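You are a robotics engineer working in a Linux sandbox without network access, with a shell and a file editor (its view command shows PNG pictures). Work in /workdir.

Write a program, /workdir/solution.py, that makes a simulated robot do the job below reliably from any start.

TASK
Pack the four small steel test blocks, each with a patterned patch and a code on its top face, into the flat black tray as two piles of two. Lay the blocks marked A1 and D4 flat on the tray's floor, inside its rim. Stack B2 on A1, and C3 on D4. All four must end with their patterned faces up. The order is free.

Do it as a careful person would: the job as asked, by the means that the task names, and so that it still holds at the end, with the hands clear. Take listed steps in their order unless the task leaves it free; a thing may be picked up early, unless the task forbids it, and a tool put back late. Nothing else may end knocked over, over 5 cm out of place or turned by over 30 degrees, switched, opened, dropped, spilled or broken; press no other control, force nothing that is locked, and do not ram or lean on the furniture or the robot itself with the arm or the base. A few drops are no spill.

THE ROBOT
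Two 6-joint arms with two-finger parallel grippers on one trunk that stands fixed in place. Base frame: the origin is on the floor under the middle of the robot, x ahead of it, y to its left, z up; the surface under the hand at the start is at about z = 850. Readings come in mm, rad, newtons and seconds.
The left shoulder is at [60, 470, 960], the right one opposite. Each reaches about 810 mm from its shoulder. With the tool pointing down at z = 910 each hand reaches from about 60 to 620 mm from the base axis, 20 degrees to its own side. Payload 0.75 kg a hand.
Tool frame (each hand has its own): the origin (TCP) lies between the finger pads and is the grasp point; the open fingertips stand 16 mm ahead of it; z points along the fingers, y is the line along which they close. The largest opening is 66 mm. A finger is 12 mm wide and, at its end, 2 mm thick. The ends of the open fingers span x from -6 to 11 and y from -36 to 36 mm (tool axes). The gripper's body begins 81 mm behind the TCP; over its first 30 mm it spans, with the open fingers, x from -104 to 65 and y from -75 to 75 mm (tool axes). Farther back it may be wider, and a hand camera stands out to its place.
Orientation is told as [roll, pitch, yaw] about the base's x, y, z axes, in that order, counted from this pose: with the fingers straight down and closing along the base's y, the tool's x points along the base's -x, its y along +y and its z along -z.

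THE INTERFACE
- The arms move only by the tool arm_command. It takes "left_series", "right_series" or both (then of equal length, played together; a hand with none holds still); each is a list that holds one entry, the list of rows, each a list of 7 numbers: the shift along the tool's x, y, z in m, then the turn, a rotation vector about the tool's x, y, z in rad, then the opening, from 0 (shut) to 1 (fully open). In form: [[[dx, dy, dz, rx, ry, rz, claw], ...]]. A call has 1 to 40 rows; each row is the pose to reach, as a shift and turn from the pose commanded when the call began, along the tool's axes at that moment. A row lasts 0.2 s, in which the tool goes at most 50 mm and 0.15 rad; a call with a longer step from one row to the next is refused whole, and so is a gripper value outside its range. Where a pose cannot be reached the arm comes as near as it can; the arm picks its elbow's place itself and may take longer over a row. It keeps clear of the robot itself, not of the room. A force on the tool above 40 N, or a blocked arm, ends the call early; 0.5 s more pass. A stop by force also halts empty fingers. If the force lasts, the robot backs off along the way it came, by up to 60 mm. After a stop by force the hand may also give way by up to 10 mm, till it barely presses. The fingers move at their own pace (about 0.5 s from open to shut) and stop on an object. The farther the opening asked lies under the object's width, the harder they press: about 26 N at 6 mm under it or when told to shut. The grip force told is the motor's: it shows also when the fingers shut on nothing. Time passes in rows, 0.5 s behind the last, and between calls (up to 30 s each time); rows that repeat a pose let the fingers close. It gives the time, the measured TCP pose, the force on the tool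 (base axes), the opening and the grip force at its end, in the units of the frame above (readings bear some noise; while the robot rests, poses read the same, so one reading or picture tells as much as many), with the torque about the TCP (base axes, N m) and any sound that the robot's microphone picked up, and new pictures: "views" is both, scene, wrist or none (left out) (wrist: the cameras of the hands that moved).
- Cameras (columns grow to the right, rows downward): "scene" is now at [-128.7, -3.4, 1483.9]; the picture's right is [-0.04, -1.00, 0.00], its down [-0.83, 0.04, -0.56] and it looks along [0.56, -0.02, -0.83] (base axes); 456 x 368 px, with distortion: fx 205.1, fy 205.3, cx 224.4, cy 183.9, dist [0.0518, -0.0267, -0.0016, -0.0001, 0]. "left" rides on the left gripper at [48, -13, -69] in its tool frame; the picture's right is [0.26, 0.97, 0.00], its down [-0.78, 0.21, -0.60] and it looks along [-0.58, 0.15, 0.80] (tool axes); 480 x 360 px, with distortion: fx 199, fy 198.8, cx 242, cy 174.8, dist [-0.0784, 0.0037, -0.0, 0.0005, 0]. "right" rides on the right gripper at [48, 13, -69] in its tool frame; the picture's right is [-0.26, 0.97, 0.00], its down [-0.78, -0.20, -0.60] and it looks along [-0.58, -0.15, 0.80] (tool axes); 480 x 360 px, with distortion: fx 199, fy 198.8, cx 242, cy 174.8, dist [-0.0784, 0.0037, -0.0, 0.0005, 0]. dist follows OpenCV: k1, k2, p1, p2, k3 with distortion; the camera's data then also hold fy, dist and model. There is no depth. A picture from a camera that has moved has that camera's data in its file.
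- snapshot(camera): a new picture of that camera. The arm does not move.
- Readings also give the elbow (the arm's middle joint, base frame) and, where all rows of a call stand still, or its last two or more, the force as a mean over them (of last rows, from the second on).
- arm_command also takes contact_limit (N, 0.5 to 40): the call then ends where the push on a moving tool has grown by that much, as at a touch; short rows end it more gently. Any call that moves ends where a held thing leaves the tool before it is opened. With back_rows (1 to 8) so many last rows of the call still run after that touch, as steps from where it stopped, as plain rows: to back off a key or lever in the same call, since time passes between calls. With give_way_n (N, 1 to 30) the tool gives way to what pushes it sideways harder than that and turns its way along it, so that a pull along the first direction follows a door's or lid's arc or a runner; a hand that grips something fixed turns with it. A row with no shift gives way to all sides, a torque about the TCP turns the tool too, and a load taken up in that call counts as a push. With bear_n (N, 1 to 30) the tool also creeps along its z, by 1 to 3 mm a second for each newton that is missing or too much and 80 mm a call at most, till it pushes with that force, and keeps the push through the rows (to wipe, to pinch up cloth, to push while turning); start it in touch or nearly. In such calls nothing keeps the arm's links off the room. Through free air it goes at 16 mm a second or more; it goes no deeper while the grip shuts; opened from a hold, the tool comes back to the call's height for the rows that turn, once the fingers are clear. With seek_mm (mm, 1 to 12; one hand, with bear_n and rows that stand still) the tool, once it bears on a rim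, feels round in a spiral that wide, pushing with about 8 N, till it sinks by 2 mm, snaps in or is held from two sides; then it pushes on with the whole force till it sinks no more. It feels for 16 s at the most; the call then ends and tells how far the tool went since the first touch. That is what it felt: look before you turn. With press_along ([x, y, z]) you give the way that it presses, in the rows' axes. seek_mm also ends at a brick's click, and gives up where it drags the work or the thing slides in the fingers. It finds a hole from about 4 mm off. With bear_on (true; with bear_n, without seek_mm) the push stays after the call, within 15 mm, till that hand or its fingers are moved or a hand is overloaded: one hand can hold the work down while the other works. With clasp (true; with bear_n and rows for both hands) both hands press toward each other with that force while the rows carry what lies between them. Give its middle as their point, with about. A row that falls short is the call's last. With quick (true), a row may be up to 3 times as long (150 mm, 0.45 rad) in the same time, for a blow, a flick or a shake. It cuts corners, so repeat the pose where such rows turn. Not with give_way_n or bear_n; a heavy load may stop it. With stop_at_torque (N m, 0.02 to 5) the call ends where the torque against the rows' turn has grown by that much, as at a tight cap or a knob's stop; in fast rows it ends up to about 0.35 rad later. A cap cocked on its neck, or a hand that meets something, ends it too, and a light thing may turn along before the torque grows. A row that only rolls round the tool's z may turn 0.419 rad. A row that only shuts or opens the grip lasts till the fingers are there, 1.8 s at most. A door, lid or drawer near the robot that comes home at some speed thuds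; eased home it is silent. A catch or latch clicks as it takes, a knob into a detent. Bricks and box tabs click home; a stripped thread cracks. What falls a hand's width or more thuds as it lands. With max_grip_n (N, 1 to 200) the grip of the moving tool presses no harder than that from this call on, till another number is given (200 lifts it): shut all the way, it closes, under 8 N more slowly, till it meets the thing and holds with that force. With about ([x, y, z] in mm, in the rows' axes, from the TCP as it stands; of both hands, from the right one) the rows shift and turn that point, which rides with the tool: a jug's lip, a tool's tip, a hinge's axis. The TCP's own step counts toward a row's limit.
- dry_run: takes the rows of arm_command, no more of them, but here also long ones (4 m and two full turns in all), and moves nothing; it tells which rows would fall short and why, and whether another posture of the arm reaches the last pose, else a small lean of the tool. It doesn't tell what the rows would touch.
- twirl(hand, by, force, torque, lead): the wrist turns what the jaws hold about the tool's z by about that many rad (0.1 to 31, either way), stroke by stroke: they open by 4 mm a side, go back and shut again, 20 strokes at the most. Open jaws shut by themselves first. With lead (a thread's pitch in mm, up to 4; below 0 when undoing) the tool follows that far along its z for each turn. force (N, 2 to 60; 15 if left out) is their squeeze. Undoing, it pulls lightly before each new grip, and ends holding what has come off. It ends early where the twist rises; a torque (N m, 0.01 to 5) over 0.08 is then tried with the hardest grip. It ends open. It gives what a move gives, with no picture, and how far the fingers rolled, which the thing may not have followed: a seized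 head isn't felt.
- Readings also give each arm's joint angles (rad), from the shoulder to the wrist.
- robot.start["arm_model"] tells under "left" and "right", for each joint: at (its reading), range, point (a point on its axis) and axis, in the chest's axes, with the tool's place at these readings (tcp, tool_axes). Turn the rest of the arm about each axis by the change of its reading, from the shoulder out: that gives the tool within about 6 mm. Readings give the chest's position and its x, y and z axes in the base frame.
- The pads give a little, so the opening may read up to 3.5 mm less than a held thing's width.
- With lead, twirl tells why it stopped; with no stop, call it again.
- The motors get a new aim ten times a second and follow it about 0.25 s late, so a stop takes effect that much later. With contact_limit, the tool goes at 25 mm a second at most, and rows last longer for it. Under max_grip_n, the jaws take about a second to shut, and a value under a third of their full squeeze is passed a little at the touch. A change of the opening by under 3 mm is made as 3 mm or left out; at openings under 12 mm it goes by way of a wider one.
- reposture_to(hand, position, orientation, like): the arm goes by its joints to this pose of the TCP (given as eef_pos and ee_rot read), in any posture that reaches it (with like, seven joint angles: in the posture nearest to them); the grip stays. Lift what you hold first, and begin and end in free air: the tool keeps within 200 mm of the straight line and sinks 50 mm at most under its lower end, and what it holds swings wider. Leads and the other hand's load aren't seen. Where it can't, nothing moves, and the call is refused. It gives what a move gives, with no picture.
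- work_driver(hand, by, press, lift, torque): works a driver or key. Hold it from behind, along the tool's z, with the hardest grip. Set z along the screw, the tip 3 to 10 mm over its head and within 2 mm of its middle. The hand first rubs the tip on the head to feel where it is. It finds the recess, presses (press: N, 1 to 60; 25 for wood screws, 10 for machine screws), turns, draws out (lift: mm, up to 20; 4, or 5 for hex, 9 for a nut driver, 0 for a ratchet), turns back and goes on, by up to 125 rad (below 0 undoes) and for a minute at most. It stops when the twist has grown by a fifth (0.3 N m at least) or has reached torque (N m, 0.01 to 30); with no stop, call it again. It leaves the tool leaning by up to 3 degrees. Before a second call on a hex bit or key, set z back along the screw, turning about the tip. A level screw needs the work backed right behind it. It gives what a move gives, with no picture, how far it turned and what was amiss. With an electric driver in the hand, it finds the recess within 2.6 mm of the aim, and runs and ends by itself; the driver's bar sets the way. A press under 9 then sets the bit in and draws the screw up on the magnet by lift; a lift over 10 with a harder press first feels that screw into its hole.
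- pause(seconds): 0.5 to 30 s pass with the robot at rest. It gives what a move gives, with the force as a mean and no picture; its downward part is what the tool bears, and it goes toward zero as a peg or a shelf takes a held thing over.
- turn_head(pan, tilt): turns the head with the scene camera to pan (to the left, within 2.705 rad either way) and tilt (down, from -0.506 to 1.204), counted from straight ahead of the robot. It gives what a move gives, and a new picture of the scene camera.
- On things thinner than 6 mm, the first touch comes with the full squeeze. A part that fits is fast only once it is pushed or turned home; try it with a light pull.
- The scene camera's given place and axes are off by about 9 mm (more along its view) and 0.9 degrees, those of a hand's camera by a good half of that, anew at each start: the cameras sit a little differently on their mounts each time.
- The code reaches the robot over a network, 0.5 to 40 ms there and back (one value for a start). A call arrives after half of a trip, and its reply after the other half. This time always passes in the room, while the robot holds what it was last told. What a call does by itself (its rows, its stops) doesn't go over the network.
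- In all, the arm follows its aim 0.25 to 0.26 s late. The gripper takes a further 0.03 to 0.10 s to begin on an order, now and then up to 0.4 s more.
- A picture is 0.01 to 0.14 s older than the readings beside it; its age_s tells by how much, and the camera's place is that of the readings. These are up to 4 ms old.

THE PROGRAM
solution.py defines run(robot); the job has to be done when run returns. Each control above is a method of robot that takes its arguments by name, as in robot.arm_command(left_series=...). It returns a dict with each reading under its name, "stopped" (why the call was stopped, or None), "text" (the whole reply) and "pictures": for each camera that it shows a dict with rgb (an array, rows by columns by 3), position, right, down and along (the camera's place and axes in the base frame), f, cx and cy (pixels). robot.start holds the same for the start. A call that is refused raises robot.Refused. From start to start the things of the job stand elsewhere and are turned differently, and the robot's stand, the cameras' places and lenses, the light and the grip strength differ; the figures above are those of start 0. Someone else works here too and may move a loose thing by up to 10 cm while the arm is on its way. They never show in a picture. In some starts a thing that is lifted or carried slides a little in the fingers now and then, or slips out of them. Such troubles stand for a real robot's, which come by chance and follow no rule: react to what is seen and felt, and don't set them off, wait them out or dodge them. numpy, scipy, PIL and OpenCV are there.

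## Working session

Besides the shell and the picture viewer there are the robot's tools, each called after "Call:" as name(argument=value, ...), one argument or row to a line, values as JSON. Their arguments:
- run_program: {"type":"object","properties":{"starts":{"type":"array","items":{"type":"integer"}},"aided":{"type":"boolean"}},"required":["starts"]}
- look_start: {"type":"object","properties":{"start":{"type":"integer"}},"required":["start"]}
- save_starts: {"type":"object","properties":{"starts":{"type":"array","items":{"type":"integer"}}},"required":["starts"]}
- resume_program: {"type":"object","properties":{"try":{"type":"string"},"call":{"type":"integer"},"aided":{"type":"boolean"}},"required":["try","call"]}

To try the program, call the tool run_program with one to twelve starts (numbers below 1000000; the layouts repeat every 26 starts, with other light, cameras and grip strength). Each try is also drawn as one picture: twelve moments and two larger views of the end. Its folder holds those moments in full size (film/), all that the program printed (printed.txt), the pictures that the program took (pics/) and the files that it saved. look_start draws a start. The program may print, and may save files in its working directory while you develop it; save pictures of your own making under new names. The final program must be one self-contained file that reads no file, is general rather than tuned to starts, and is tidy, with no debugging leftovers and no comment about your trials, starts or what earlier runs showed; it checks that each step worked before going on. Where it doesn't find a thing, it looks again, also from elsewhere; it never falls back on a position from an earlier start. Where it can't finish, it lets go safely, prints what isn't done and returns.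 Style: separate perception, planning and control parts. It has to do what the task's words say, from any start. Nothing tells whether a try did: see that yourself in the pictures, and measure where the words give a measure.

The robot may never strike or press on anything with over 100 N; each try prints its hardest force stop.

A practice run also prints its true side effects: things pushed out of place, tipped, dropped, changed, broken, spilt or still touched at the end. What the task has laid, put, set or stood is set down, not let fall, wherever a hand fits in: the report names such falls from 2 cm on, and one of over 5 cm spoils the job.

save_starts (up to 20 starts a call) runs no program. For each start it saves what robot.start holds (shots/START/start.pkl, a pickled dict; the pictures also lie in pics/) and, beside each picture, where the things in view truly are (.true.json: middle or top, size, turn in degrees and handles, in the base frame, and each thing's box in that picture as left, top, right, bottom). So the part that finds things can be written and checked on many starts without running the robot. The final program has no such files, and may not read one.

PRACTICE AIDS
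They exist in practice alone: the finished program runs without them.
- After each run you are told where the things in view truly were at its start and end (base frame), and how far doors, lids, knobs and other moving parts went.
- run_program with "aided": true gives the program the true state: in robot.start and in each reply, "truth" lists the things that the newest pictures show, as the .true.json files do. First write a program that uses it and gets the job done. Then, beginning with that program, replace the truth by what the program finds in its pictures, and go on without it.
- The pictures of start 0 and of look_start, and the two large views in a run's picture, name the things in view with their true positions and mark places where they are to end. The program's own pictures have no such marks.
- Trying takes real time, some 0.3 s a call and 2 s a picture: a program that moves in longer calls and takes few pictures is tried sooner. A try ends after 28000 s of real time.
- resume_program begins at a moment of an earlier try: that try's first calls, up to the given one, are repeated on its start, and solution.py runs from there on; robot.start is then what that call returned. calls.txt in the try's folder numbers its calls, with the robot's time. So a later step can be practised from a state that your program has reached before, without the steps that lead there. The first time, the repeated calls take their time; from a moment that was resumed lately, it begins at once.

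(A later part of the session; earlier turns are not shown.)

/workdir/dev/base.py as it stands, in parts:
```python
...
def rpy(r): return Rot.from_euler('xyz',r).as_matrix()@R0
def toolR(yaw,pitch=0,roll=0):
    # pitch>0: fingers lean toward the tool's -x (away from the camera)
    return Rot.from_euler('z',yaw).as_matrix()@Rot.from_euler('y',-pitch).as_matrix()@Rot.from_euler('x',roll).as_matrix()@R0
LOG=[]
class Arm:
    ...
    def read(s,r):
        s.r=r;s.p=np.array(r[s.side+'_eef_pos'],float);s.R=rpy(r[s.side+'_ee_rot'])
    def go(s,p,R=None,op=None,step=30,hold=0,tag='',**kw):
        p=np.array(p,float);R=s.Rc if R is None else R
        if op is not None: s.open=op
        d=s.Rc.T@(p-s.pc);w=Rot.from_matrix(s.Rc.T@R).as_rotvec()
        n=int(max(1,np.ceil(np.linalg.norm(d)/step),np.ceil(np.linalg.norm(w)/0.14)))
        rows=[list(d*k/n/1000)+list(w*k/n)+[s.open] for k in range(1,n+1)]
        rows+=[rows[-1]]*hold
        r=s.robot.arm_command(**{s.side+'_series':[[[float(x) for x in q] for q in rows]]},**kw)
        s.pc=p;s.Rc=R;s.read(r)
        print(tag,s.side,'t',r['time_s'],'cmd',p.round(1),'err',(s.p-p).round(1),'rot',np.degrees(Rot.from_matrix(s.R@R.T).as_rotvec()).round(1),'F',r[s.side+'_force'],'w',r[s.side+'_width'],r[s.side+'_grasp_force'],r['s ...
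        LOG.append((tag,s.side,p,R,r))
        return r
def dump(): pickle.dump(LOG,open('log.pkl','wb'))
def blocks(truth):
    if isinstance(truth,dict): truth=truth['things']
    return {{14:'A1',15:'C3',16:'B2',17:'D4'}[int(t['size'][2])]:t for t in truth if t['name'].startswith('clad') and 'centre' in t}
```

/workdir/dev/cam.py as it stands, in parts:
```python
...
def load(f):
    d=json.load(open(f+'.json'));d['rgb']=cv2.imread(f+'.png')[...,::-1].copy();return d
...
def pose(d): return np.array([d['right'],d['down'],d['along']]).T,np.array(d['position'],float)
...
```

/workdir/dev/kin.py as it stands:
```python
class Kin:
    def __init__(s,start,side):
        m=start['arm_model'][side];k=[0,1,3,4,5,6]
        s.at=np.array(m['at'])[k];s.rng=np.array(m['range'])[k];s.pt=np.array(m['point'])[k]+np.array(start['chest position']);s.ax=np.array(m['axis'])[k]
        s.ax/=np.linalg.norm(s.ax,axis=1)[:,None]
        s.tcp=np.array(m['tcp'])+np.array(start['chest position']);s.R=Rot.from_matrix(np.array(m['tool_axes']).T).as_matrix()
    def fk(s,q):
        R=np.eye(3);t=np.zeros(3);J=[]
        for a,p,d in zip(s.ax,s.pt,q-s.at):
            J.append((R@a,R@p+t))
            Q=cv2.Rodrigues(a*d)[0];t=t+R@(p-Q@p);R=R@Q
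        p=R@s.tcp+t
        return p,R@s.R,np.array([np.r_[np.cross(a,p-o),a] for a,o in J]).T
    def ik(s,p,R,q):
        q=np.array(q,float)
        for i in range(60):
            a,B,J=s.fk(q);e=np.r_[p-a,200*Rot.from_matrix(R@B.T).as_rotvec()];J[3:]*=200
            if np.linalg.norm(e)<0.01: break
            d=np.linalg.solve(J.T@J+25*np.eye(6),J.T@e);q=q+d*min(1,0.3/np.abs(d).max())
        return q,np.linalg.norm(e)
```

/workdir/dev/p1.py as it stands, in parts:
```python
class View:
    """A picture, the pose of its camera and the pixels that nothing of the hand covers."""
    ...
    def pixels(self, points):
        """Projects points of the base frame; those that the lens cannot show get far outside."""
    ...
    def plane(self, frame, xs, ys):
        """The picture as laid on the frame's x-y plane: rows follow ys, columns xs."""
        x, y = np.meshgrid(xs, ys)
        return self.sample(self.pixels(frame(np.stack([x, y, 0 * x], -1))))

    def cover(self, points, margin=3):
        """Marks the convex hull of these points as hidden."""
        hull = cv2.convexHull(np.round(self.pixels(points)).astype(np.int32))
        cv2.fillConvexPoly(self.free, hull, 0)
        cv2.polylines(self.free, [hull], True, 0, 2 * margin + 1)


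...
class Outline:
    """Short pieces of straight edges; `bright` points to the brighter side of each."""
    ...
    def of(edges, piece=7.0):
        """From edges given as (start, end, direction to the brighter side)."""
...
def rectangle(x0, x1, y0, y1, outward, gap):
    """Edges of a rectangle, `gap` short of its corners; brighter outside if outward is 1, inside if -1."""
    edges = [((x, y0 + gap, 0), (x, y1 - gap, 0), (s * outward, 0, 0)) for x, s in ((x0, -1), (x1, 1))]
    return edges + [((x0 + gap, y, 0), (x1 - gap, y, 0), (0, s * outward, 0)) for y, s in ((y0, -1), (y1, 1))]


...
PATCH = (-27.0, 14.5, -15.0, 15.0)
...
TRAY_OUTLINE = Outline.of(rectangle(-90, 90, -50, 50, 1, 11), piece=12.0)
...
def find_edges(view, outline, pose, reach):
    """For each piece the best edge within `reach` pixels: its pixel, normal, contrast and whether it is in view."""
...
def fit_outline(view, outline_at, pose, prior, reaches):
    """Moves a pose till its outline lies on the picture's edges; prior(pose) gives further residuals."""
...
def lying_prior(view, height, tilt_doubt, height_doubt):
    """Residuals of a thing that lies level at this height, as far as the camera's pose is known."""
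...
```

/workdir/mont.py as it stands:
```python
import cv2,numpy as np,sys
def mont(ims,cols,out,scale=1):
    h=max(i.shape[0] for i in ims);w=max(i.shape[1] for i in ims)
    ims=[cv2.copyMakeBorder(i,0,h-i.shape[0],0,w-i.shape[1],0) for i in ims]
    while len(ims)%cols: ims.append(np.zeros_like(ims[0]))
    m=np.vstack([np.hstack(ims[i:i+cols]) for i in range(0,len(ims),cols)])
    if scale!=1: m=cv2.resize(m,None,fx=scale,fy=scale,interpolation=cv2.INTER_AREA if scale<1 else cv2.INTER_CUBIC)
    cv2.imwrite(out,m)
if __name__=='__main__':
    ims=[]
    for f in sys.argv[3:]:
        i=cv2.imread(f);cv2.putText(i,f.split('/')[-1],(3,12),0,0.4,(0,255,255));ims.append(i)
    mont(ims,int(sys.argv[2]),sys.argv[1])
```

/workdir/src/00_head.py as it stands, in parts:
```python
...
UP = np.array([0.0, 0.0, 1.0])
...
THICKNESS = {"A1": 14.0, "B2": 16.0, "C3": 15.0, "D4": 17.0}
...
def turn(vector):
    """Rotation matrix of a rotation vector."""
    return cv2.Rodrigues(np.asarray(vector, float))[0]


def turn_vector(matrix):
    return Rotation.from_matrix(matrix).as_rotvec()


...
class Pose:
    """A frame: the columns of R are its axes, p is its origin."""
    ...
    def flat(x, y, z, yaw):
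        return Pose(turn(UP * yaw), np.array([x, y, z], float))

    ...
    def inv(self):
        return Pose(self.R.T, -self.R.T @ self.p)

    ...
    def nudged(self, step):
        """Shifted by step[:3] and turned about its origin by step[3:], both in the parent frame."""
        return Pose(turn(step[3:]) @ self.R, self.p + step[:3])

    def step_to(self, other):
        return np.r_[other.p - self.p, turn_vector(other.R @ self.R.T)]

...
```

```bash
cd /workdir; cat > dev/t6.py <<'E'
import sys,glob,pickle,time;sys.path.insert(0,'dev');sys.path.insert(0,'.')
exec(open('src/00_head.py').read());exec(open('dev/p1.py').read())
from base import rpy,blocks,Rot
exec(open('dev/kin.py').read())
from mont import mont
np.set_printoptions(precision=2,suppress=True,linewidth=170)
obs=pickle.load(open('dev/obs.pkl','rb'));M=pickle.load(open('dev/mounts.pkl','rb'))
def fingers(w,s):
    return np.array([[8.6,s*w/2,16.4],[-1.9,s*w/2,16.4],[-25,s*(w/2+6),-52],[21,s*(w/2+30),-50],[10,s*(w/2+50),-50],[28,s*(w/2+35),-45]])
BASE=Outline.of(rectangle(-35,35,-20,20,-1,1.5)+rectangle(*PATCH,1,1.5))
def blk(g,eye):
    m=BASE.middle.copy();s=BASE.side;b=BASE.bright
    m[s<4]-=b[s<4]*g[0]
    for k,j in((4,1),(5,2),(6,3),(7,3)): m[s==k]+=b[s==k]*g[j]
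    e=eye-m;sl=-(e*b).sum(1)/e[:,2]
    m[:,2]+=np.where((s>=4)&(sl>0),g[4],np.where(s>=4,g[5],0))
    return Outline(m,BASE.half,b,s)
def try_(g,eye):
    O=TRAY_OUTLINE;away=((eye-O.middle)*O.bright).sum(1)<0
    return Outline(O.middle+np.where(away,g[7],0.)[:,None]*UP+O.bright*np.where(away,g[6],g[8])[:,None],O.half,O.bright,O.side)
g=np.array([0,0,0,0,1.,0,0,13,0])
data=[];kin={}
for f,tag,side,r,P,T,cov in obs:
    s=int(f.split('start')[1].split('/')[0]);key=(s,side)
    if key not in kin: kin[key]=Kin(pickle.load(open(f'shots/{s}/start.pkl','rb')),side)
    v=View(r['pictures'][side]);tool=Pose(rpy(r[side+'_ee_rot']),np.array(r[side+'_eef_pos']))
    old=v.pose;v.pose=tool@Pose(*M[key]);P=v.pose@old.inv()@Pose(*P)
    for k in(1,-1): v.cover(tool(fingers(66,k)),2)
    T=Pose(*T)
    if tag!='tray': T=T@Pose.flat(0,0,0,np.pi)
    data.append(dict(key=key,tag=tag,v=v,tool=tool,P=P,T=T,q=np.array(r[side+'_joint angles'])[[0,1,3,4,5,6]],F=np.array(r[side+'_force'])))
# free poses, shared geometry
for it,reach in enumerate([3,3,2,2,2,2]):
    H=np.diag(1/np.array([.01,2,2,2,2,2,2,2,2.])**2);b=H@(g-np.array([0,0,0,0,1.,0,0,13,0]));errs=[]
    for d in data:
        v=d['v'];fn=try_ if d['tag']=='tray' else blk
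        F=fit_outline(v,lambda q:fn(g,q.inv()(v.pose.p)),d['P'],lying_prior(v,d['T'].p[2],.1,15),(reach,));d['P']=P=F.pose;d['cov']=F.covariance
        eye=P.inv()(v.pose.p);q,n,c,iv=find_edges(v,fn(g,eye),P,reach)
        res=lambda x:((v.pixels(P.nudged(x[9:])(fn(x[:9],eye).middle))-q)*n).sum(1)
        x=np.r_[g,np.zeros(6)];r=res(x);J=np.array([(res(x+e)-r)/e.max() for e in np.diag(np.r_[np.ones(12)*.01,np.ones(3)*1e-4])]).T
        w=c**2/(c**2+36)/(1+(r/.6)**2)/.16;A=J.T@(J*w[:,None]);A[9:,9:]+=np.diag([1e-3]*3+[100]*3);bb=J.T@(w*r);K=A[:9,9:]@np.linalg.inv(A[9:,9:])
        H+=A[:9,:9]-K@A[9:,:9];b+=bb[:9]-K@bb[9:];errs.append(r[c>5])
    g=g-np.linalg.solve(H,b);print(g,np.median(np.abs(np.concatenate(errs))))
print(np.sqrt(np.diag(np.linalg.inv(H))))
for d in data:
    E=d['T']@d['P'].inv();d['true']=E@d['tool']
    v=d['v']
    if d['tag']!='tray': d['rect']=v.plane(d['P'],np.arange(-38,38,.2),np.arange(-23,23,.2))
pickle.dump(([{k:((x.R,x.p) if isinstance(x,Pose) else x) for k,x in d.items() if k!='v'} for d in data],g),open('dev/obs2.pkl','wb'))
ims=[]
for k in THICKNESS:
    R=[(d['rect'][0]/d['rect'][0][d['rect'][1]].mean(),d['rect'][1]) for d in data if d['tag']==k]
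    m=sum(a*b for a,b in R)/sum(b for a,b in R);ims.append(np.rot90(np.clip(m*150,0,255).astype(np.uint8)[::-1]))
mont(ims,4,'view/a.png',1.6)
E
time python3 dev/t6.py
cat > dev/t7.py <<'E'
import sys,glob,pickle,time;sys.path.insert(0,'dev');sys.path.insert(0,'.')
exec(open('src/00_head.py').read())
from base import rpy,blocks,Rot
exec(open('dev/kin.py').read())
np.set_printoptions(precision=1,suppress=True,linewidth=170)
data,g=pickle.load(open('dev/obs2.pkl','rb'))
for key in sorted({d['key'] for d in data}):
    K=Kin(pickle.load(open(f'shots/{key[0]}/start.pkl','rb')),key[1]);D=[d for d in data if d['key']==key]
    A=[];y=[];W=[]
    for d in D:
        tool=Pose(*d['tool']);tr=Pose(*d['true']);P=Pose(*d['P']);p,R,J=K.fk(d['q'])
        e=tool.step_to(tr)
        # express at the object
        S=np.eye(6);a=P.p-tool.p;S[:3,3:]=-np.array([[0,-a[2],a[1]],[a[2],0,-a[0]],[-a[1],a[0],0]])
        C=d['cov']+np.diag([1,1,1,.004**2,.004**2,.006**2]);L=np.linalg.inv(np.linalg.cholesky(C))
        B=np.hstack([J,np.eye(6)[:,:3]]);A.append(S@B);y.append(S@e);W.append(L);d['fkerr']=p-tool.p
    Aw=np.vstack([l@a for l,a in zip(W,A)]+[np.diag([1/.06]*6+[1/8]*3)]);yw=np.concatenate([l@a for l,a in zip(W,y)]+[np.zeros(9)])
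    x=np.linalg.lstsq(Aw,yw,rcond=None)[0];r=np.array([b-a@x for a,b in zip(A,y)])
    print(key,len(D),'dq',np.degrees(x[:6]),'dp',x[6:],'raw',np.sqrt((np.array(y)[:,:3]**2).mean(0)),np.degrees(np.sqrt((np.array(y)[:,3:]**2).mean(0))),'res',np.sqrt((r[:,:3]**2).mean(0)),np.degrees(np.sqrt((r[:,3:]**2).mean(0))),'fk',np.abs([d['fkerr'] for d in D]).max().round(1))
    if len(sys.argv)>1 and key[1]=='right' and key[0] in(3,9):
        for d,a,b in zip(D,r,y): print('   ',d['tag'],a[:3],np.degrees(a[3:]),d['F'],'|',b[:3],np.degrees(b[3:]))
E
python3 dev/t7.py 1
```

```text
[-0.   -0.63 -0.36  0.23  1.3   0.42  0.24 11.72 -0.35] 0.18391905725002405
[-0.01 -0.7  -0.37  0.27  1.3   0.51  0.19 10.36 -0.08] 0.0842441692948378
[-0.   -0.7  -0.37  0.27  1.29  0.52  0.2  10.39 -0.14] 0.07898502051828973
[-0.   -0.71 -0.37  0.27  1.29  0.52  0.22 11.4  -0.46] 0.07822149619458885
[-0.   -0.71 -0.37  0.27  1.29  0.52  0.19 10.74 -0.13] 0.07869399338960897
[-0.   -0.71 -0.37  0.27  1.29  0.52  0.19 10.34 -0.11] 0.0790634825825719
[0.01 0.03 0.03 0.02 0.04 0.05 0.16 1.5  0.25]
(2, 'left') 2 dq [ 0.2 -0.2 -0.1 -2.   0.8  3.5] dp [-1.  -1.9  1. ] raw [3.  5.4 2.5] [1.7 1.1 3. ] res [0.3 0.4 0.4] [0.3 0.1 0.2] fk 0.6
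(2, 'right') 9 dq [ 0.6 -0.3  0.1 -1.5  2.6  2.5] dp [ 8.1 -1.4 -1. ] raw [ 2.3 10.6  2.7] [1.9 1.4 1.9] res [0.8 0.7 2.3] [0.9 0.5 0.4] fk 1.1
(3, 'left') 4 dq [-0.1 -0.1 -0.  -0.2 -1.1  1.3] dp [-7.4  0.3  1.2] raw [3.9 3.9 3.2] [1.4 0.7 1.2] res [0.4 0.2 0.7] [0.1 0.3 0.3] fk 0.9
(3, 'right') 11 dq [ 0.6 -1.   0.5 -2.  -1.4 -1.3] dp [-4.9  3.4 -3.8] raw [3.3 4.5 4. ] [1.  2.5 2.3] res [0.7 0.6 1.7] [0.8 0.6 0.2] fk 0.5
    tray [ 0.7  0.3 -2.4] [-0.4 -0.4  0.2] [ -7.2 -10.8  -0.4] | [ 5.   3.8 -1.9] [-0.2 -3.1  2.6]
    tray [ 1.   0.9 -2.1] [-0.1  0.2  0.1] [ 0.7  1.9 -9.9] | [ 5.8  4.2 -1.8] [ 0.  -2.6  2.4]
    tray [ 0.7  1.  -2.4] [ 0.4  0.5 -0. ] [ 0.  -2.2  3.9] | [ 5.5  4.3 -2. ] [ 0.5 -2.2  2.4]
    A1 [-0.8  0.2  1.2] [-1.1  0.4  0.2] [ -9.6 -20.3  -3.1] | [1.1 6.6 3.5] [-0.3 -2.3  2.4]
    A1 [-0.  -0.2  0.3] [-0.1  0.3  0.2] [-1.2  1.2 -3.4] | [1.6 5.4 1.4] [ 0.7 -2.6  2.2]
    B2 [-1.2  0.  -0.6] [-0.6 -0.5 -0.3] [-15.8 -17.5  -3. ] | [0.7 5.9 6.2] [-1.  -3.4  2.1]
    B2 [-1.1 -0.1 -0.5] [-0.6 -0.  -0.4] [12.9 17.5 -2.7] | [-2.5  7.4  6.6] [-1.  -3.   2.3]
    C3 [-0.  -0.3  1.9] [-0.3  1.6 -0.2] [-22.3  -6.8  -3.5] | [2.2 0.5 4.5] [-1.7 -0.9  1.9]
    C3 [ 0.2 -1.3  2.1] [-0.   1.  -0.2] [18.9  3.8 -3. ] | [-0.5 -0.5  4.2] [-2.1 -1.7  1.9]
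    D4 [ 0.6 -0.6  1.3] [1.9 0.4 0.1] [-16.2 -10.2  -3.2] | [3.  1.8 3.3] [ 1.3 -2.3  2.4]
    D4 [-0.   0.2  2.1] [0.7 0.3 0.2] [-7.7 -6.3 -5.8] | [2.7 2.7 4.2] [ 0.1 -2.4  2.5]
(4, 'left') 7 dq [-0.4  0.6 -0.8  0.2 -0.6 -1. ] dp [-7.8  0.4  2.9] raw [1.  1.4 3.7] [1.1 0.9 0.6] res [0.4 0.9 2.6] [0.7 0.2 0.4] fk 0.7
(4, 'right') 9 dq [-0.8 -0.  -0.1  2.3  0.5 -0.5] dp [ 0.8 -3.1  2.3] raw [2.7 3.2 3.7] [1.6 1.7 0.9] res [0.8 0.8 1.8] [0.5 0.7 0.5] fk 1.2
(9, 'left') 7 dq [ 0.4  1.1 -1.2 -1.  -1.1 -0.5] dp [-5.8  4.8  7.4] raw [1.9 2.7 5.3] [1.5 2.5 1.3] res [1.3 1.  2.1] [1.3 1.4 1. ] fk 0.9
(9, 'right') 10 dq [ 0.7  0.1 -0.1 -2.  -0.1 -0.1] dp [-0.6  0.5  3. ] raw [3.3 1.5 4.2] [1.5 1.7 1.3] res [0.6 0.5 2.4] [0.4 0.6 0.2] fk 0.8
    tray [ 0.3 -0.  -3.3] [-0.6 -0.6  0.2] [-13.5 -14.6  -5.3] | [ 4.8 -2.9 -0.8] [-1.9 -2.2  1.1]
    tray [ 0.6 -0.7 -4.2] [ 0.3 -0.4  0.2] [13.1 15.5  1.4] | [ 4.8 -1.8  0.1] [-0.9 -2.1  1.3]
    tray [ 0.3  0.6 -3.1] [-0.4 -0.6  0.1] [-14.7 -14.9  -5.9] | [ 4.8 -2.3 -0.5] [-1.7 -2.2  0.9]
    A1 [ 0.3 -0.   2.7] [-0.8  0.2  0.2] [ -9.5 -24.7  -5. ] | [2.8 0.4 6.5] [-1.5 -1.7  1. ]
    A1 [-0.  -0.8  2.3] [0.1 0.9 0.1] [ 7.1 19.  -1. ] | [0.6 0.9 6.1] [-0.5 -1.   1.6]
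    B2 [-0.3 -0.6  1.2] [-0.  -0.2 -0.4] [-19.  -20.9  -2.5] | [-0.5  0.5  4.2] [-1.4 -1.8  0.4]
    C3 [-1.3  0.4  1.4] [0.2 0.8 0.3] [-28.8  -9.7  -2.4] | [-1.2  0.5  3.9] [-1.7  0.   1.1]
    C3 [-1.  -0.4  1.1] [0.2 0.9 0.2] [-29.6  -9.2  -3.7] | [-1.  -0.4  3.1] [-1.8  0.1  1. ]
    D4 [0.4 0.9 1.4] [-0.2 -0.5  0.3] [10.8  8.7 -2.3] | [ 3.4 -1.5  4.2] [-1.5 -1.8  2. ]
    D4 [-0.3  0.   0.4] [-0.5 -0.6 -0.1] [ 8.4 10.6 -1.6] | [4.5 1.2 6.2] [-1.5 -2.1  1.6]
(18, 'left') 9 dq [  6.3   5.2   1.6   4.9  -7.8 -26.6] dp [46.2 65.6 52.3] raw [10.  15.5  4.2] [ 1.7  1.4 84.7] res [17.6 14.6  5.9] [ 7.2  4.9 76.4] fk 0.7
(18, 'right') 6 dq [ 1.7  0.6 -0.1 -5.3 -1.1  0.6] dp [-3.   1.3  3.4] raw [4.  4.2 6.2] [2.3 4.  2.8] res [0.8 0.7 2.8] [0.7 0.5 0.1] fk 0.9
(20, 'left') 7 dq [ 0.1  0.5  0.3 -0.8 -2.5  0.6] dp [-8.3  0.   8.3] raw [1.1 4.6 4.7] [1.1 1.5 0.7] res [0.6 0.3 1.9] [0.5 0.3 0.3] fk 0.9
(20, 'right') 7 dq [ 0.3  0.3 -0.2 -0.3  0.3 -0.7] dp [ 0.4 -2.2  2.7] raw [1.2 2.1 2.7] [1.  0.8 1.1] res [0.9 0.6 2.7] [0.9 0.7 0.2] fk 1.1
real	0m9.092s
user	0m7.558s
sys	0m1.700s
```

View /workdir/view/a.png

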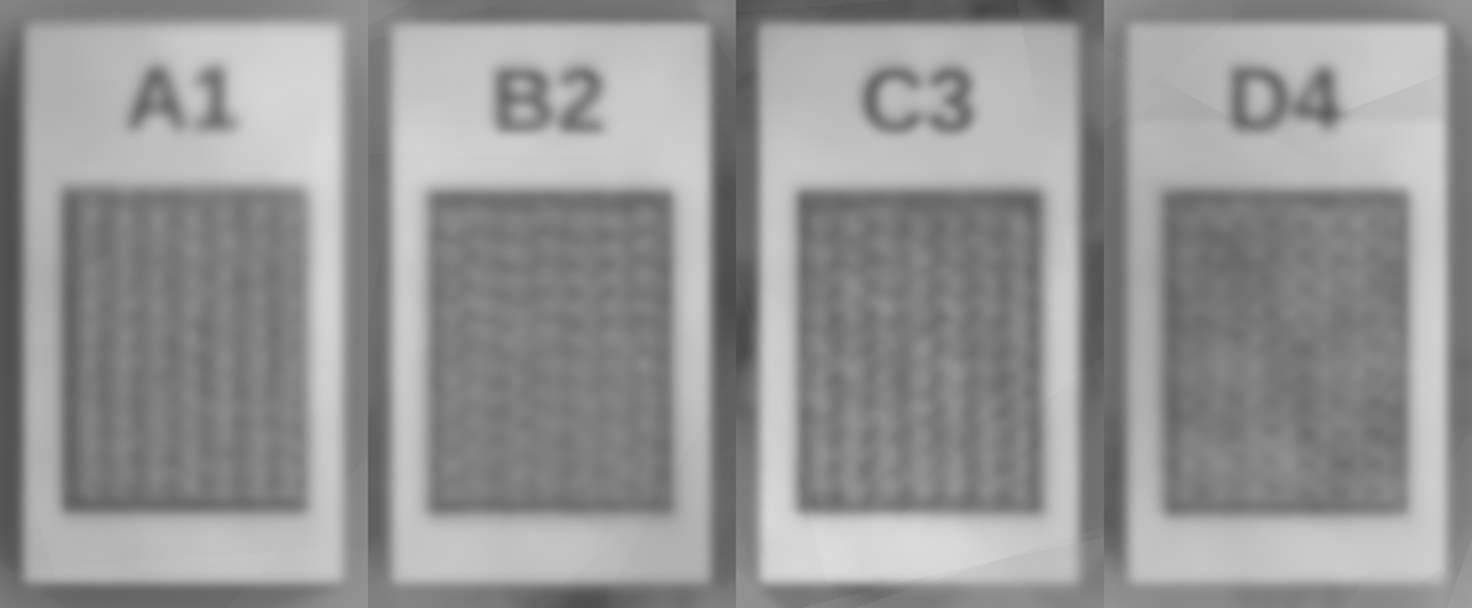

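```bash
cd /workdir; cat > dev/t8.py <<'E'
import sys,glob,pickle,time;sys.path.insert(0,'dev');sys.path.insert(0,'.')
exec(open('src/00_head.py').read())
from base import rpy,blocks,Rot
exec(open('dev/kin.py').read())
np.set_printoptions(precision=1,suppress=True,linewidth=170)
rows=[]
for f in sorted(glob.glob('runs/004*/log.pkl')):
    L=pickle.load(open(f,'rb'));st=L[0][4];K={s:Kin(st,s) for s in('left','right')}
    last={s:(np.array(st[s+'_eef_pos']),rpy(st[s+'_ee_rot'])) for s in K}
    for tag,side,p,R,r in L[1:]:
        if p is None: continue
        q=np.array(r[side+'_joint angles'])[[0,1,3,4,5,6]];qc,e=K[side].ik(p,R,q)
        p0,R0=last[side];dist=np.linalg.norm(p-p0)+200*np.linalg.norm(turn_vector(R0@R.T));last[side]=(p,R)
        if dist<1: continue
        fr=min(1,40/dist);qb,e=K[side].ik(p+(p0-p)*fr,turn(turn_vector(R0@R.T)*fr)@R,qc)
        J=K[side].fk(q)[2];tau=J.T@np.r_[np.array(r[side+'_force'])/1000,r[side+'_wrist_torque']]
        rows.append((int(f.split('start')[1].split('/')[0]),side=='right',*(q-qc)*1000,*(qc-qb)*1000,*tau,np.hypot(*(K[side].fk(q)[0]-[60,470 if side=='left' else -470,0])[:2])))
r=np.array(rows);np.save('dev/fr.npy',r)
im=np.full((900,1500,3),255,np.uint8)
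for j in range(6):
    ox,oy=250+500*(j%3),225+450*(j//3);cv2.line(im,(ox-230,oy),(ox+230,oy),(200,200,200));cv2.line(im,(ox,oy-210),(ox,oy+210),(200,200,200))
    for k in(-30,-20,-10,10,20,30): cv2.line(im,(ox-230,oy-6*k),(ox+230,oy-6*k),(235,235,235))
    for x in r:
        cv2.circle(im,(int(ox+np.clip(x[8+j]*2,-230,230)),int(oy-np.clip(x[2+j]*6,-210,210))),3,(255,0,0) if x[1] else (0,0,255),-1)
    m=np.abs(r[:,8+j])>20
    print(j,'+',np.median(r[r[:,8+j]>20,2+j]).round(1),r[r[:,8+j]>20,2+j].std().round(1),'-',np.median(r[r[:,8+j]<-20,2+j]).round(1),r[r[:,8+j]<-20,2+j].std().round(1),'tau/err',np.polyfit(r[:,2+j]/1000,r[:,14+j],1))
cv2.imwrite('view/a.png',im)
E
python3 dev/t8.py
```

```text
0 + -3.0 1.6 - 0.1 4.4 tau/err [48.7  0.1]
1 + -8.3 6.9 - 21.0 10.8 tau/err [-53.1   1.6]
2 + -8.1 6.0 - 8.8 9.0 tau/err [328.8   0.7]
3 + -3.2 4.9 - 4.6 6.2 tau/err [6.2 0. ]
4 + -5.0 6.2 - 10.5 6.8 tau/err [-16.7   0.8]
5 + -6.3 4.5 - 5.4 6.4 tau/err [-0.  0.]
```

View /workdir/view/a.png

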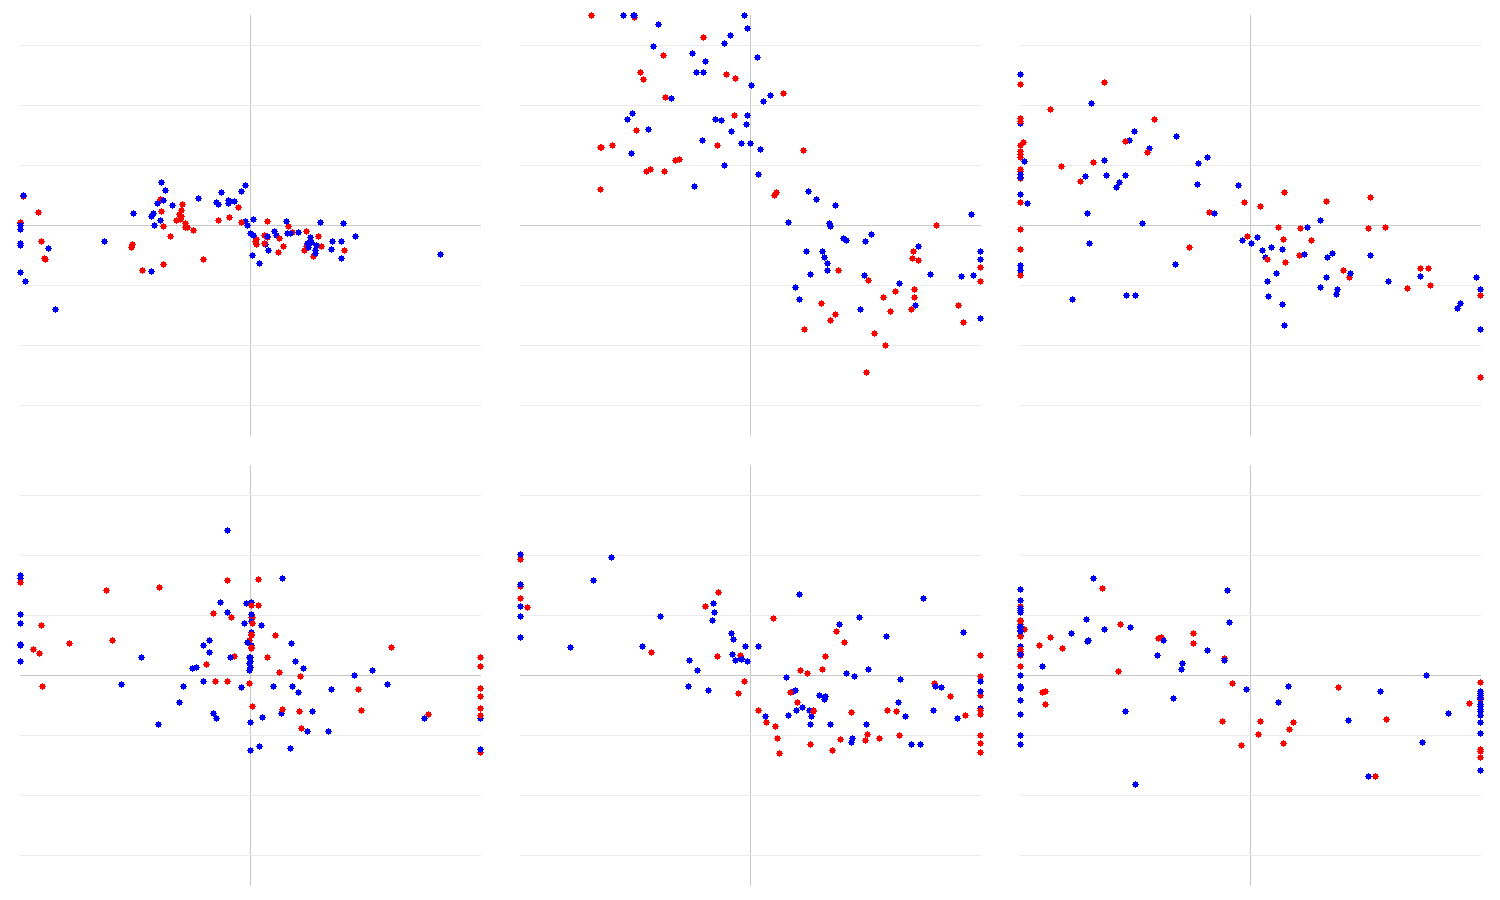

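```bash
cd /workdir; sed -i 's/^        print(tag,s.side/        if VERB: print(tag,s.side/; s/^LOG=\[\]/LOG=[];VERB=False/' dev/base.py; cat > dev/e3.py <<'E'
def run(robot):
    global VERB
    L=Arm(robot,'left');A=Arm(robot,'right');LOG.append(('start','',None,None,robot.start))
    L.go([330,330,1060],toolR(0))
    def pattern(tag,z):
        for r,az in[(300,0.3),(440,0.6),(560,0.9)]:
            u=np.array([np.cos(az),np.sin(az),0]);v=np.array([-u[1],u[0],0]);c=np.array([60,-470,z])+r*u;Z=np.array([0,0,1.])
            A.go(c+40*Z,toolR(az),tag=tag)
            for d in[20*Z,0*Z,10*Z,20*Z,40*Z,40*Z+20*u,40*Z-20*u,40*Z-20*u+30*v,40*Z-20*u,0*Z]: A.go(c+d,step=20,tag=tag)
    pattern('free',940)
    for k in range(2):
        b=blocks(robot.snapshot(camera='scene')['truth'])['D4'];p=np.array(b['centre'],float);y=np.radians(b['yaw']);y=(y-0.3+np.pi/2)%np.pi-np.pi/2+0.3
        p[2]=900;A.go(p+[0,0,40],toolR(y));A.go(p)
    VERB=True
    for z in(885,876,872):
        p[2]=z;A.go(A.pc+p-A.p,tag='down',step=10)
    A.go(A.pc,op=0,hold=4,views='wrist',tag='shut')
    A.go(A.pc+[0,0,40],step=10,views='wrist',tag='lift')
    A.go(A.pc+[0,0,40],step=10,tag='lift')
    VERB=False
    pattern('load',945)
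    VERB=True
    A.go(p+[0,0,60],toolR(y),views='wrist',tag='back')
    for z in(885,877,873,871,869,867,865):
        p[2]=z;A.go(A.pc+(p-A.p if z>875 else [0,0,-3]),tag='set',step=10)
    A.go(A.pc,op=0.85,hold=3,views='wrist',tag='open')
    A.go(A.pc+[0,0,60],views='wrist',tag='up')
    dump()
E
cat dev/base.py dev/e3.py > solution.py
```

```text
(no output)
```

Call:
run_program(
  starts=[6,13],
  aided=true,
)

```text
start 6: the program ran to its end; ended at 87 s after 89 calls; force stops 1, the hardest at 40 N; side effects: none; picture: runs/005_start6/film.png
truly, at the start (base frame, mm): clad test coupon middle [283.0, 81.0, 857.0], turned -133.0 degrees; nozzle tray top [339.0, -132.0, 853.0], turned 75.0 degrees; clad test coupon middle [464.0, -173.0, 858.0], turned -74.0 degrees; clad test coupon middle [593.0, -91.0, 858.0], turned 23.0 degrees; clad test coupon middle [562.0, -330.0, 857.0], turned -177.0 degrees; nozzle tray middle [339.0, -132.0, 857.0], turned 77.0 degrees; black strap clamp middle [656.0, 110.0, 871.0], turned -86.0 degrees
truly, at the end (base frame, mm): clad test coupon middle [283.0, 81.0, 857.0], turned -133.0 degrees; nozzle tray top [338.0, -134.0, 853.0], turned 74.0 degrees; clad test coupon middle [459.0, -177.0, 858.0], turned -75.0 degrees; clad test coupon middle [593.0, -91.0, 858.0], turned 23.0 degrees; clad test coupon middle [562.0, -330.0, 857.0], turned -177.0 degrees; nozzle tray middle [338.0, -134.0, 857.0], turned 76.0 degrees; safety goggles middle [560.0, 520.0, 887.0], turned -80.0 degrees; dusting brush middle [728.0, 18.0, 858.0], turned 0.0 degrees; black strap clamp middle [656.0, 110.0, 871.0], turned -86.0 degrees; wire brush middle [670.0, 450.0, 870.0], turned -87.0 degrees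; steel parts dish middle [795.0, 115.0, 863.0], turned -90.0 degrees
down right t 39.9 cmd [ 474.3 -159.3  882.4] err [-14.6 -15.3   1.5] rot [-0.1  0.4 -0.1] F [-13.9, -11.6, -0.2] w 65.9 0.2 None
down right t 40.6 cmd [ 478.6 -157.7  874.5] err [-15.8 -14.5   0.9] rot [-0.1  0.4 -0.1] F [-15.1, -11.5, 1.3] w 65.9 0.1 None
down right t 41.3 cmd [ 479.8 -158.5  871.1] err [-15.6 -12.5   0.5] rot [-0.2  0.4 -0.1] F [-15.7, -10.9, 0.4] w 65.9 0.1 None
shut right t 43.1 cmd [ 479.8 -158.5  871.1] err [-14.4 -12.7   0.3] rot [-0.1  0.4  0.1] F [-15.7, -11.9, 0.6] w 39.7 25.6 None
lift right t 44.4 cmd [ 479.8 -158.5  911.1] err [-15.4 -14.1 -21.1] rot [-1.5  2.1  0.2] F [-5.9, -3.0, -11.2] w 39.7 26.5 None
lift right t 45.7 cmd [ 479.8 -158.5  951.1] err [-15.  -14.2 -27.4] rot [-1.7  2.5  0.2] F [-0.4, 0.8, -13.4] w 39.7 26.2 None
back right t 80.0 cmd [ 464. -173.  932.] err [  1.1   5.7 -55. ] rot [-4.5  4.4 -0. ] F [22.0, 17.7, -3.9] w 39.7 26.1 None
set right t 80.7 cmd [ 462.9 -178.7  940. ] err [  2.7   7.3 -56.3] rot [-4.2  4.2 -0. ] F [21.3, 15.9, -7.5] w 39.7 25.7 None
set right t 81.4 cmd [ 461.3 -180.3  933.3] err [  0.6   5.6 -55.9] rot [-4.6  4.6  0.1] F [22.8, 17.3, -5.3] w 39.7 25.4 None
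set right t 82.1 cmd [ 461.3 -180.3  930.3] err [  1.1   5.9 -53.2] rot [-4.4  4.3  0. ] F [20.6, 16.3, -5.2] w 39.7 26.1 None
set right t 82.9 cmd [ 461.3 -180.3  927.3] err [  1.4   5.8 -50.6] rot [-4.2  4.1  0.1] F [18.9, 15.5, -1.0] w 39.7 26.2 None
set right t 83.6 cmd [ 461.3 -180.3  924.3] err [  1.3   5.7 -48.1] rot [-4.   3.8  0.2] F [19.2, 15.2, -0.3] w 39.7 26.5 None
set right t 84.3 cmd [ 461.3 -180.3  921.3] err [  1.7   5.4 -45.2] rot [-3.9  3.7  0.3] F [15.3, 12.7, 0.6] w 39.7 26.3 None
set right t 85.0 cmd [ 461.3 -180.3  918.3] err [  1.4   4.8 -45. ] rot [-3.7  3.6  0.2] F [16.3, 12.5, 0.8] w 39.7 26.0 None
open right t 86.5 cmd [ 461.3 -180.3  918.3] err [  2.    4.6 -44.8] rot [-3.9  3.5  0.3] F [6.8, 5.0, -2.1] w 55.9 0.1 None
up right t 87.5 cmd [ 461.3 -180.3  978.3] err [  3.5   5.8 -53.5] rot [-4.5  4.2  0.3] F [-1.0, 0.3, -8.6] w 55.9 0.1 None

start 13: the program ran to its end; ended at 88 s after 89 calls; force stops 1, the hardest at 40 N; side effects: none; picture: runs/005_start13/film.png
truly, at the start (base frame, mm): clad test coupon middle [357.0, 78.0, 857.0], turned 146.0 degrees; nozzle tray top [334.0, -117.0, 853.0], turned 63.0 degrees; clad test coupon middle [315.0, -314.0, 858.0], turned 174.0 degrees; clad test coupon middle [563.0, -30.0, 858.0], turned -170.0 degrees; clad test coupon middle [663.0, -163.0, 857.0], turned 31.0 degrees; nozzle tray middle [334.0, -117.0, 857.0], turned 65.0 degrees; black strap clamp middle [656.0, 110.0, 871.0], turned -86.0 degrees
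truly, at the end (base frame, mm): clad test coupon middle [357.0, 78.0, 857.0], turned 146.0 degrees; nozzle tray top [333.0, -118.0, 853.0], turned 62.0 degrees; clad test coupon middle [293.0, -379.0, 858.0], turned 176.0 degrees; clad test coupon middle [563.0, -30.0, 858.0], turned -170.0 degrees; clad test coupon middle [663.0, -163.0, 857.0], turned 31.0 degrees; nozzle tray middle [333.0, -118.0, 857.0], turned 64.0 degrees; safety goggles middle [560.0, 520.0, 887.0], turned -80.0 degrees; wire brush middle [670.0, 450.0, 870.0], turned -87.0 degrees
down right t 40.9 cmd [ 306.  -364.2  881.6] err [-12.1 -12.7   0.2] rot [ 0.6 -0.1  0.1] F [-8.2, -4.9, 2.4] w 66.1 0.0 None
down right t 41.6 cmd [ 309.1 -362.3  875.8] err [-12.9 -13.3  -0.1] rot [ 0.4 -0.1  0.2] F [-9.2, -5.3, 1.8] w 66.1 0.1 None
down right t 42.4 cmd [ 309.9 -361.7  872.1] err [-11.8 -13.2   0.5] rot [ 0.4 -0.1  0.1] F [-8.7, -4.7, 2.0] w 66.1 0.1 None
shut right t 44.1 cmd [ 309.9 -361.7  872.1] err [-11.5 -12.8   0. ] rot [ 0.4 -0.1  0.2] F [-8.5, -4.7, 3.5] w 39.5 33.3 None
lift right t 45.4 cmd [ 309.9 -361.7  912.1] err [-14.2 -13.4 -10.1] rot [-0.1  1.4  0.3] F [2.3, 1.0, -13.1] w 39.5 33.0 None
lift right t 46.8 cmd [ 309.9 -361.7  952.1] err [-13.9 -12.9 -10.8] rot [-0.1  1.5  0.4] F [2.7, 0.9, -14.1] w 39.5 32.9 None
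back right t 80.2 cmd [ 297. -375.  932.] err [  2.9   7.7 -24.6] rot [-3.6  4.2  0.5] F [12.2, 5.7, -4.4] w 39.5 32.9 None
set right t 81.3 cmd [ 294.1 -382.7  909.6] err [  2.7   5.8 -18.3] rot [-3.   3.   0.1] F [2.7, 1.4, 1.2] w 39.5 32.7 None
set right t 82.2 cmd [ 294.3 -380.8  895.3] err [  3.3   4.1 -16.5] rot [-2.8  2.7  0.2] F [1.4, 0.1, 3.9] w 39.5 32.8 None
set right t 83.0 cmd [ 294.3 -380.8  892.3] err [  2.9   4.3 -16.2] rot [-2.8  2.7  0.1] F [1.0, -1.0, 6.3] w 39.5 32.4 None
set right t 83.7 cmd [ 294.3 -380.8  889.3] err [  3.2   4.3 -14.9] rot [-2.7  2.4  0.2] F [2.4, -0.2, 6.5] w 39.5 32.7 None
set right t 84.4 cmd [ 294.3 -380.8  886.3] err [  3.6   4.  -12.9] rot [-2.7  2.3  0.2] F [-1.6, -2.5, 15.7] w 39.5 33.1 None
set right t 85.1 cmd [ 294.3 -380.8  883.3] err [  3.6   4.1 -10.6] rot [-2.7  2.1  0.3] F [0.1, -0.9, 22.8] w 39.5 33.1 None
set right t 86.0 cmd [ 294.3 -380.8  880.3] err [ 4.1  4.3 -8.8] rot [-2.6  1.8  0.3] F [-6.2, -4.1, 27.1] w 39.5 33.2 None
open right t 87.5 cmd [ 294.3 -380.8  880.3] err [  3.6   4.2 -14.2] rot [-2.9  2.4 -0.2] F [0.7, -2.3, 11.2] w 55.6 0.1 None
up right t 88.4 cmd [ 294.3 -380.8  940.3] err [  1.1   4.  -26.7] rot [-3.8  4.2 -0.4] F [1.6, -0.6, -9.4] w 55.6 0.1 None
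```

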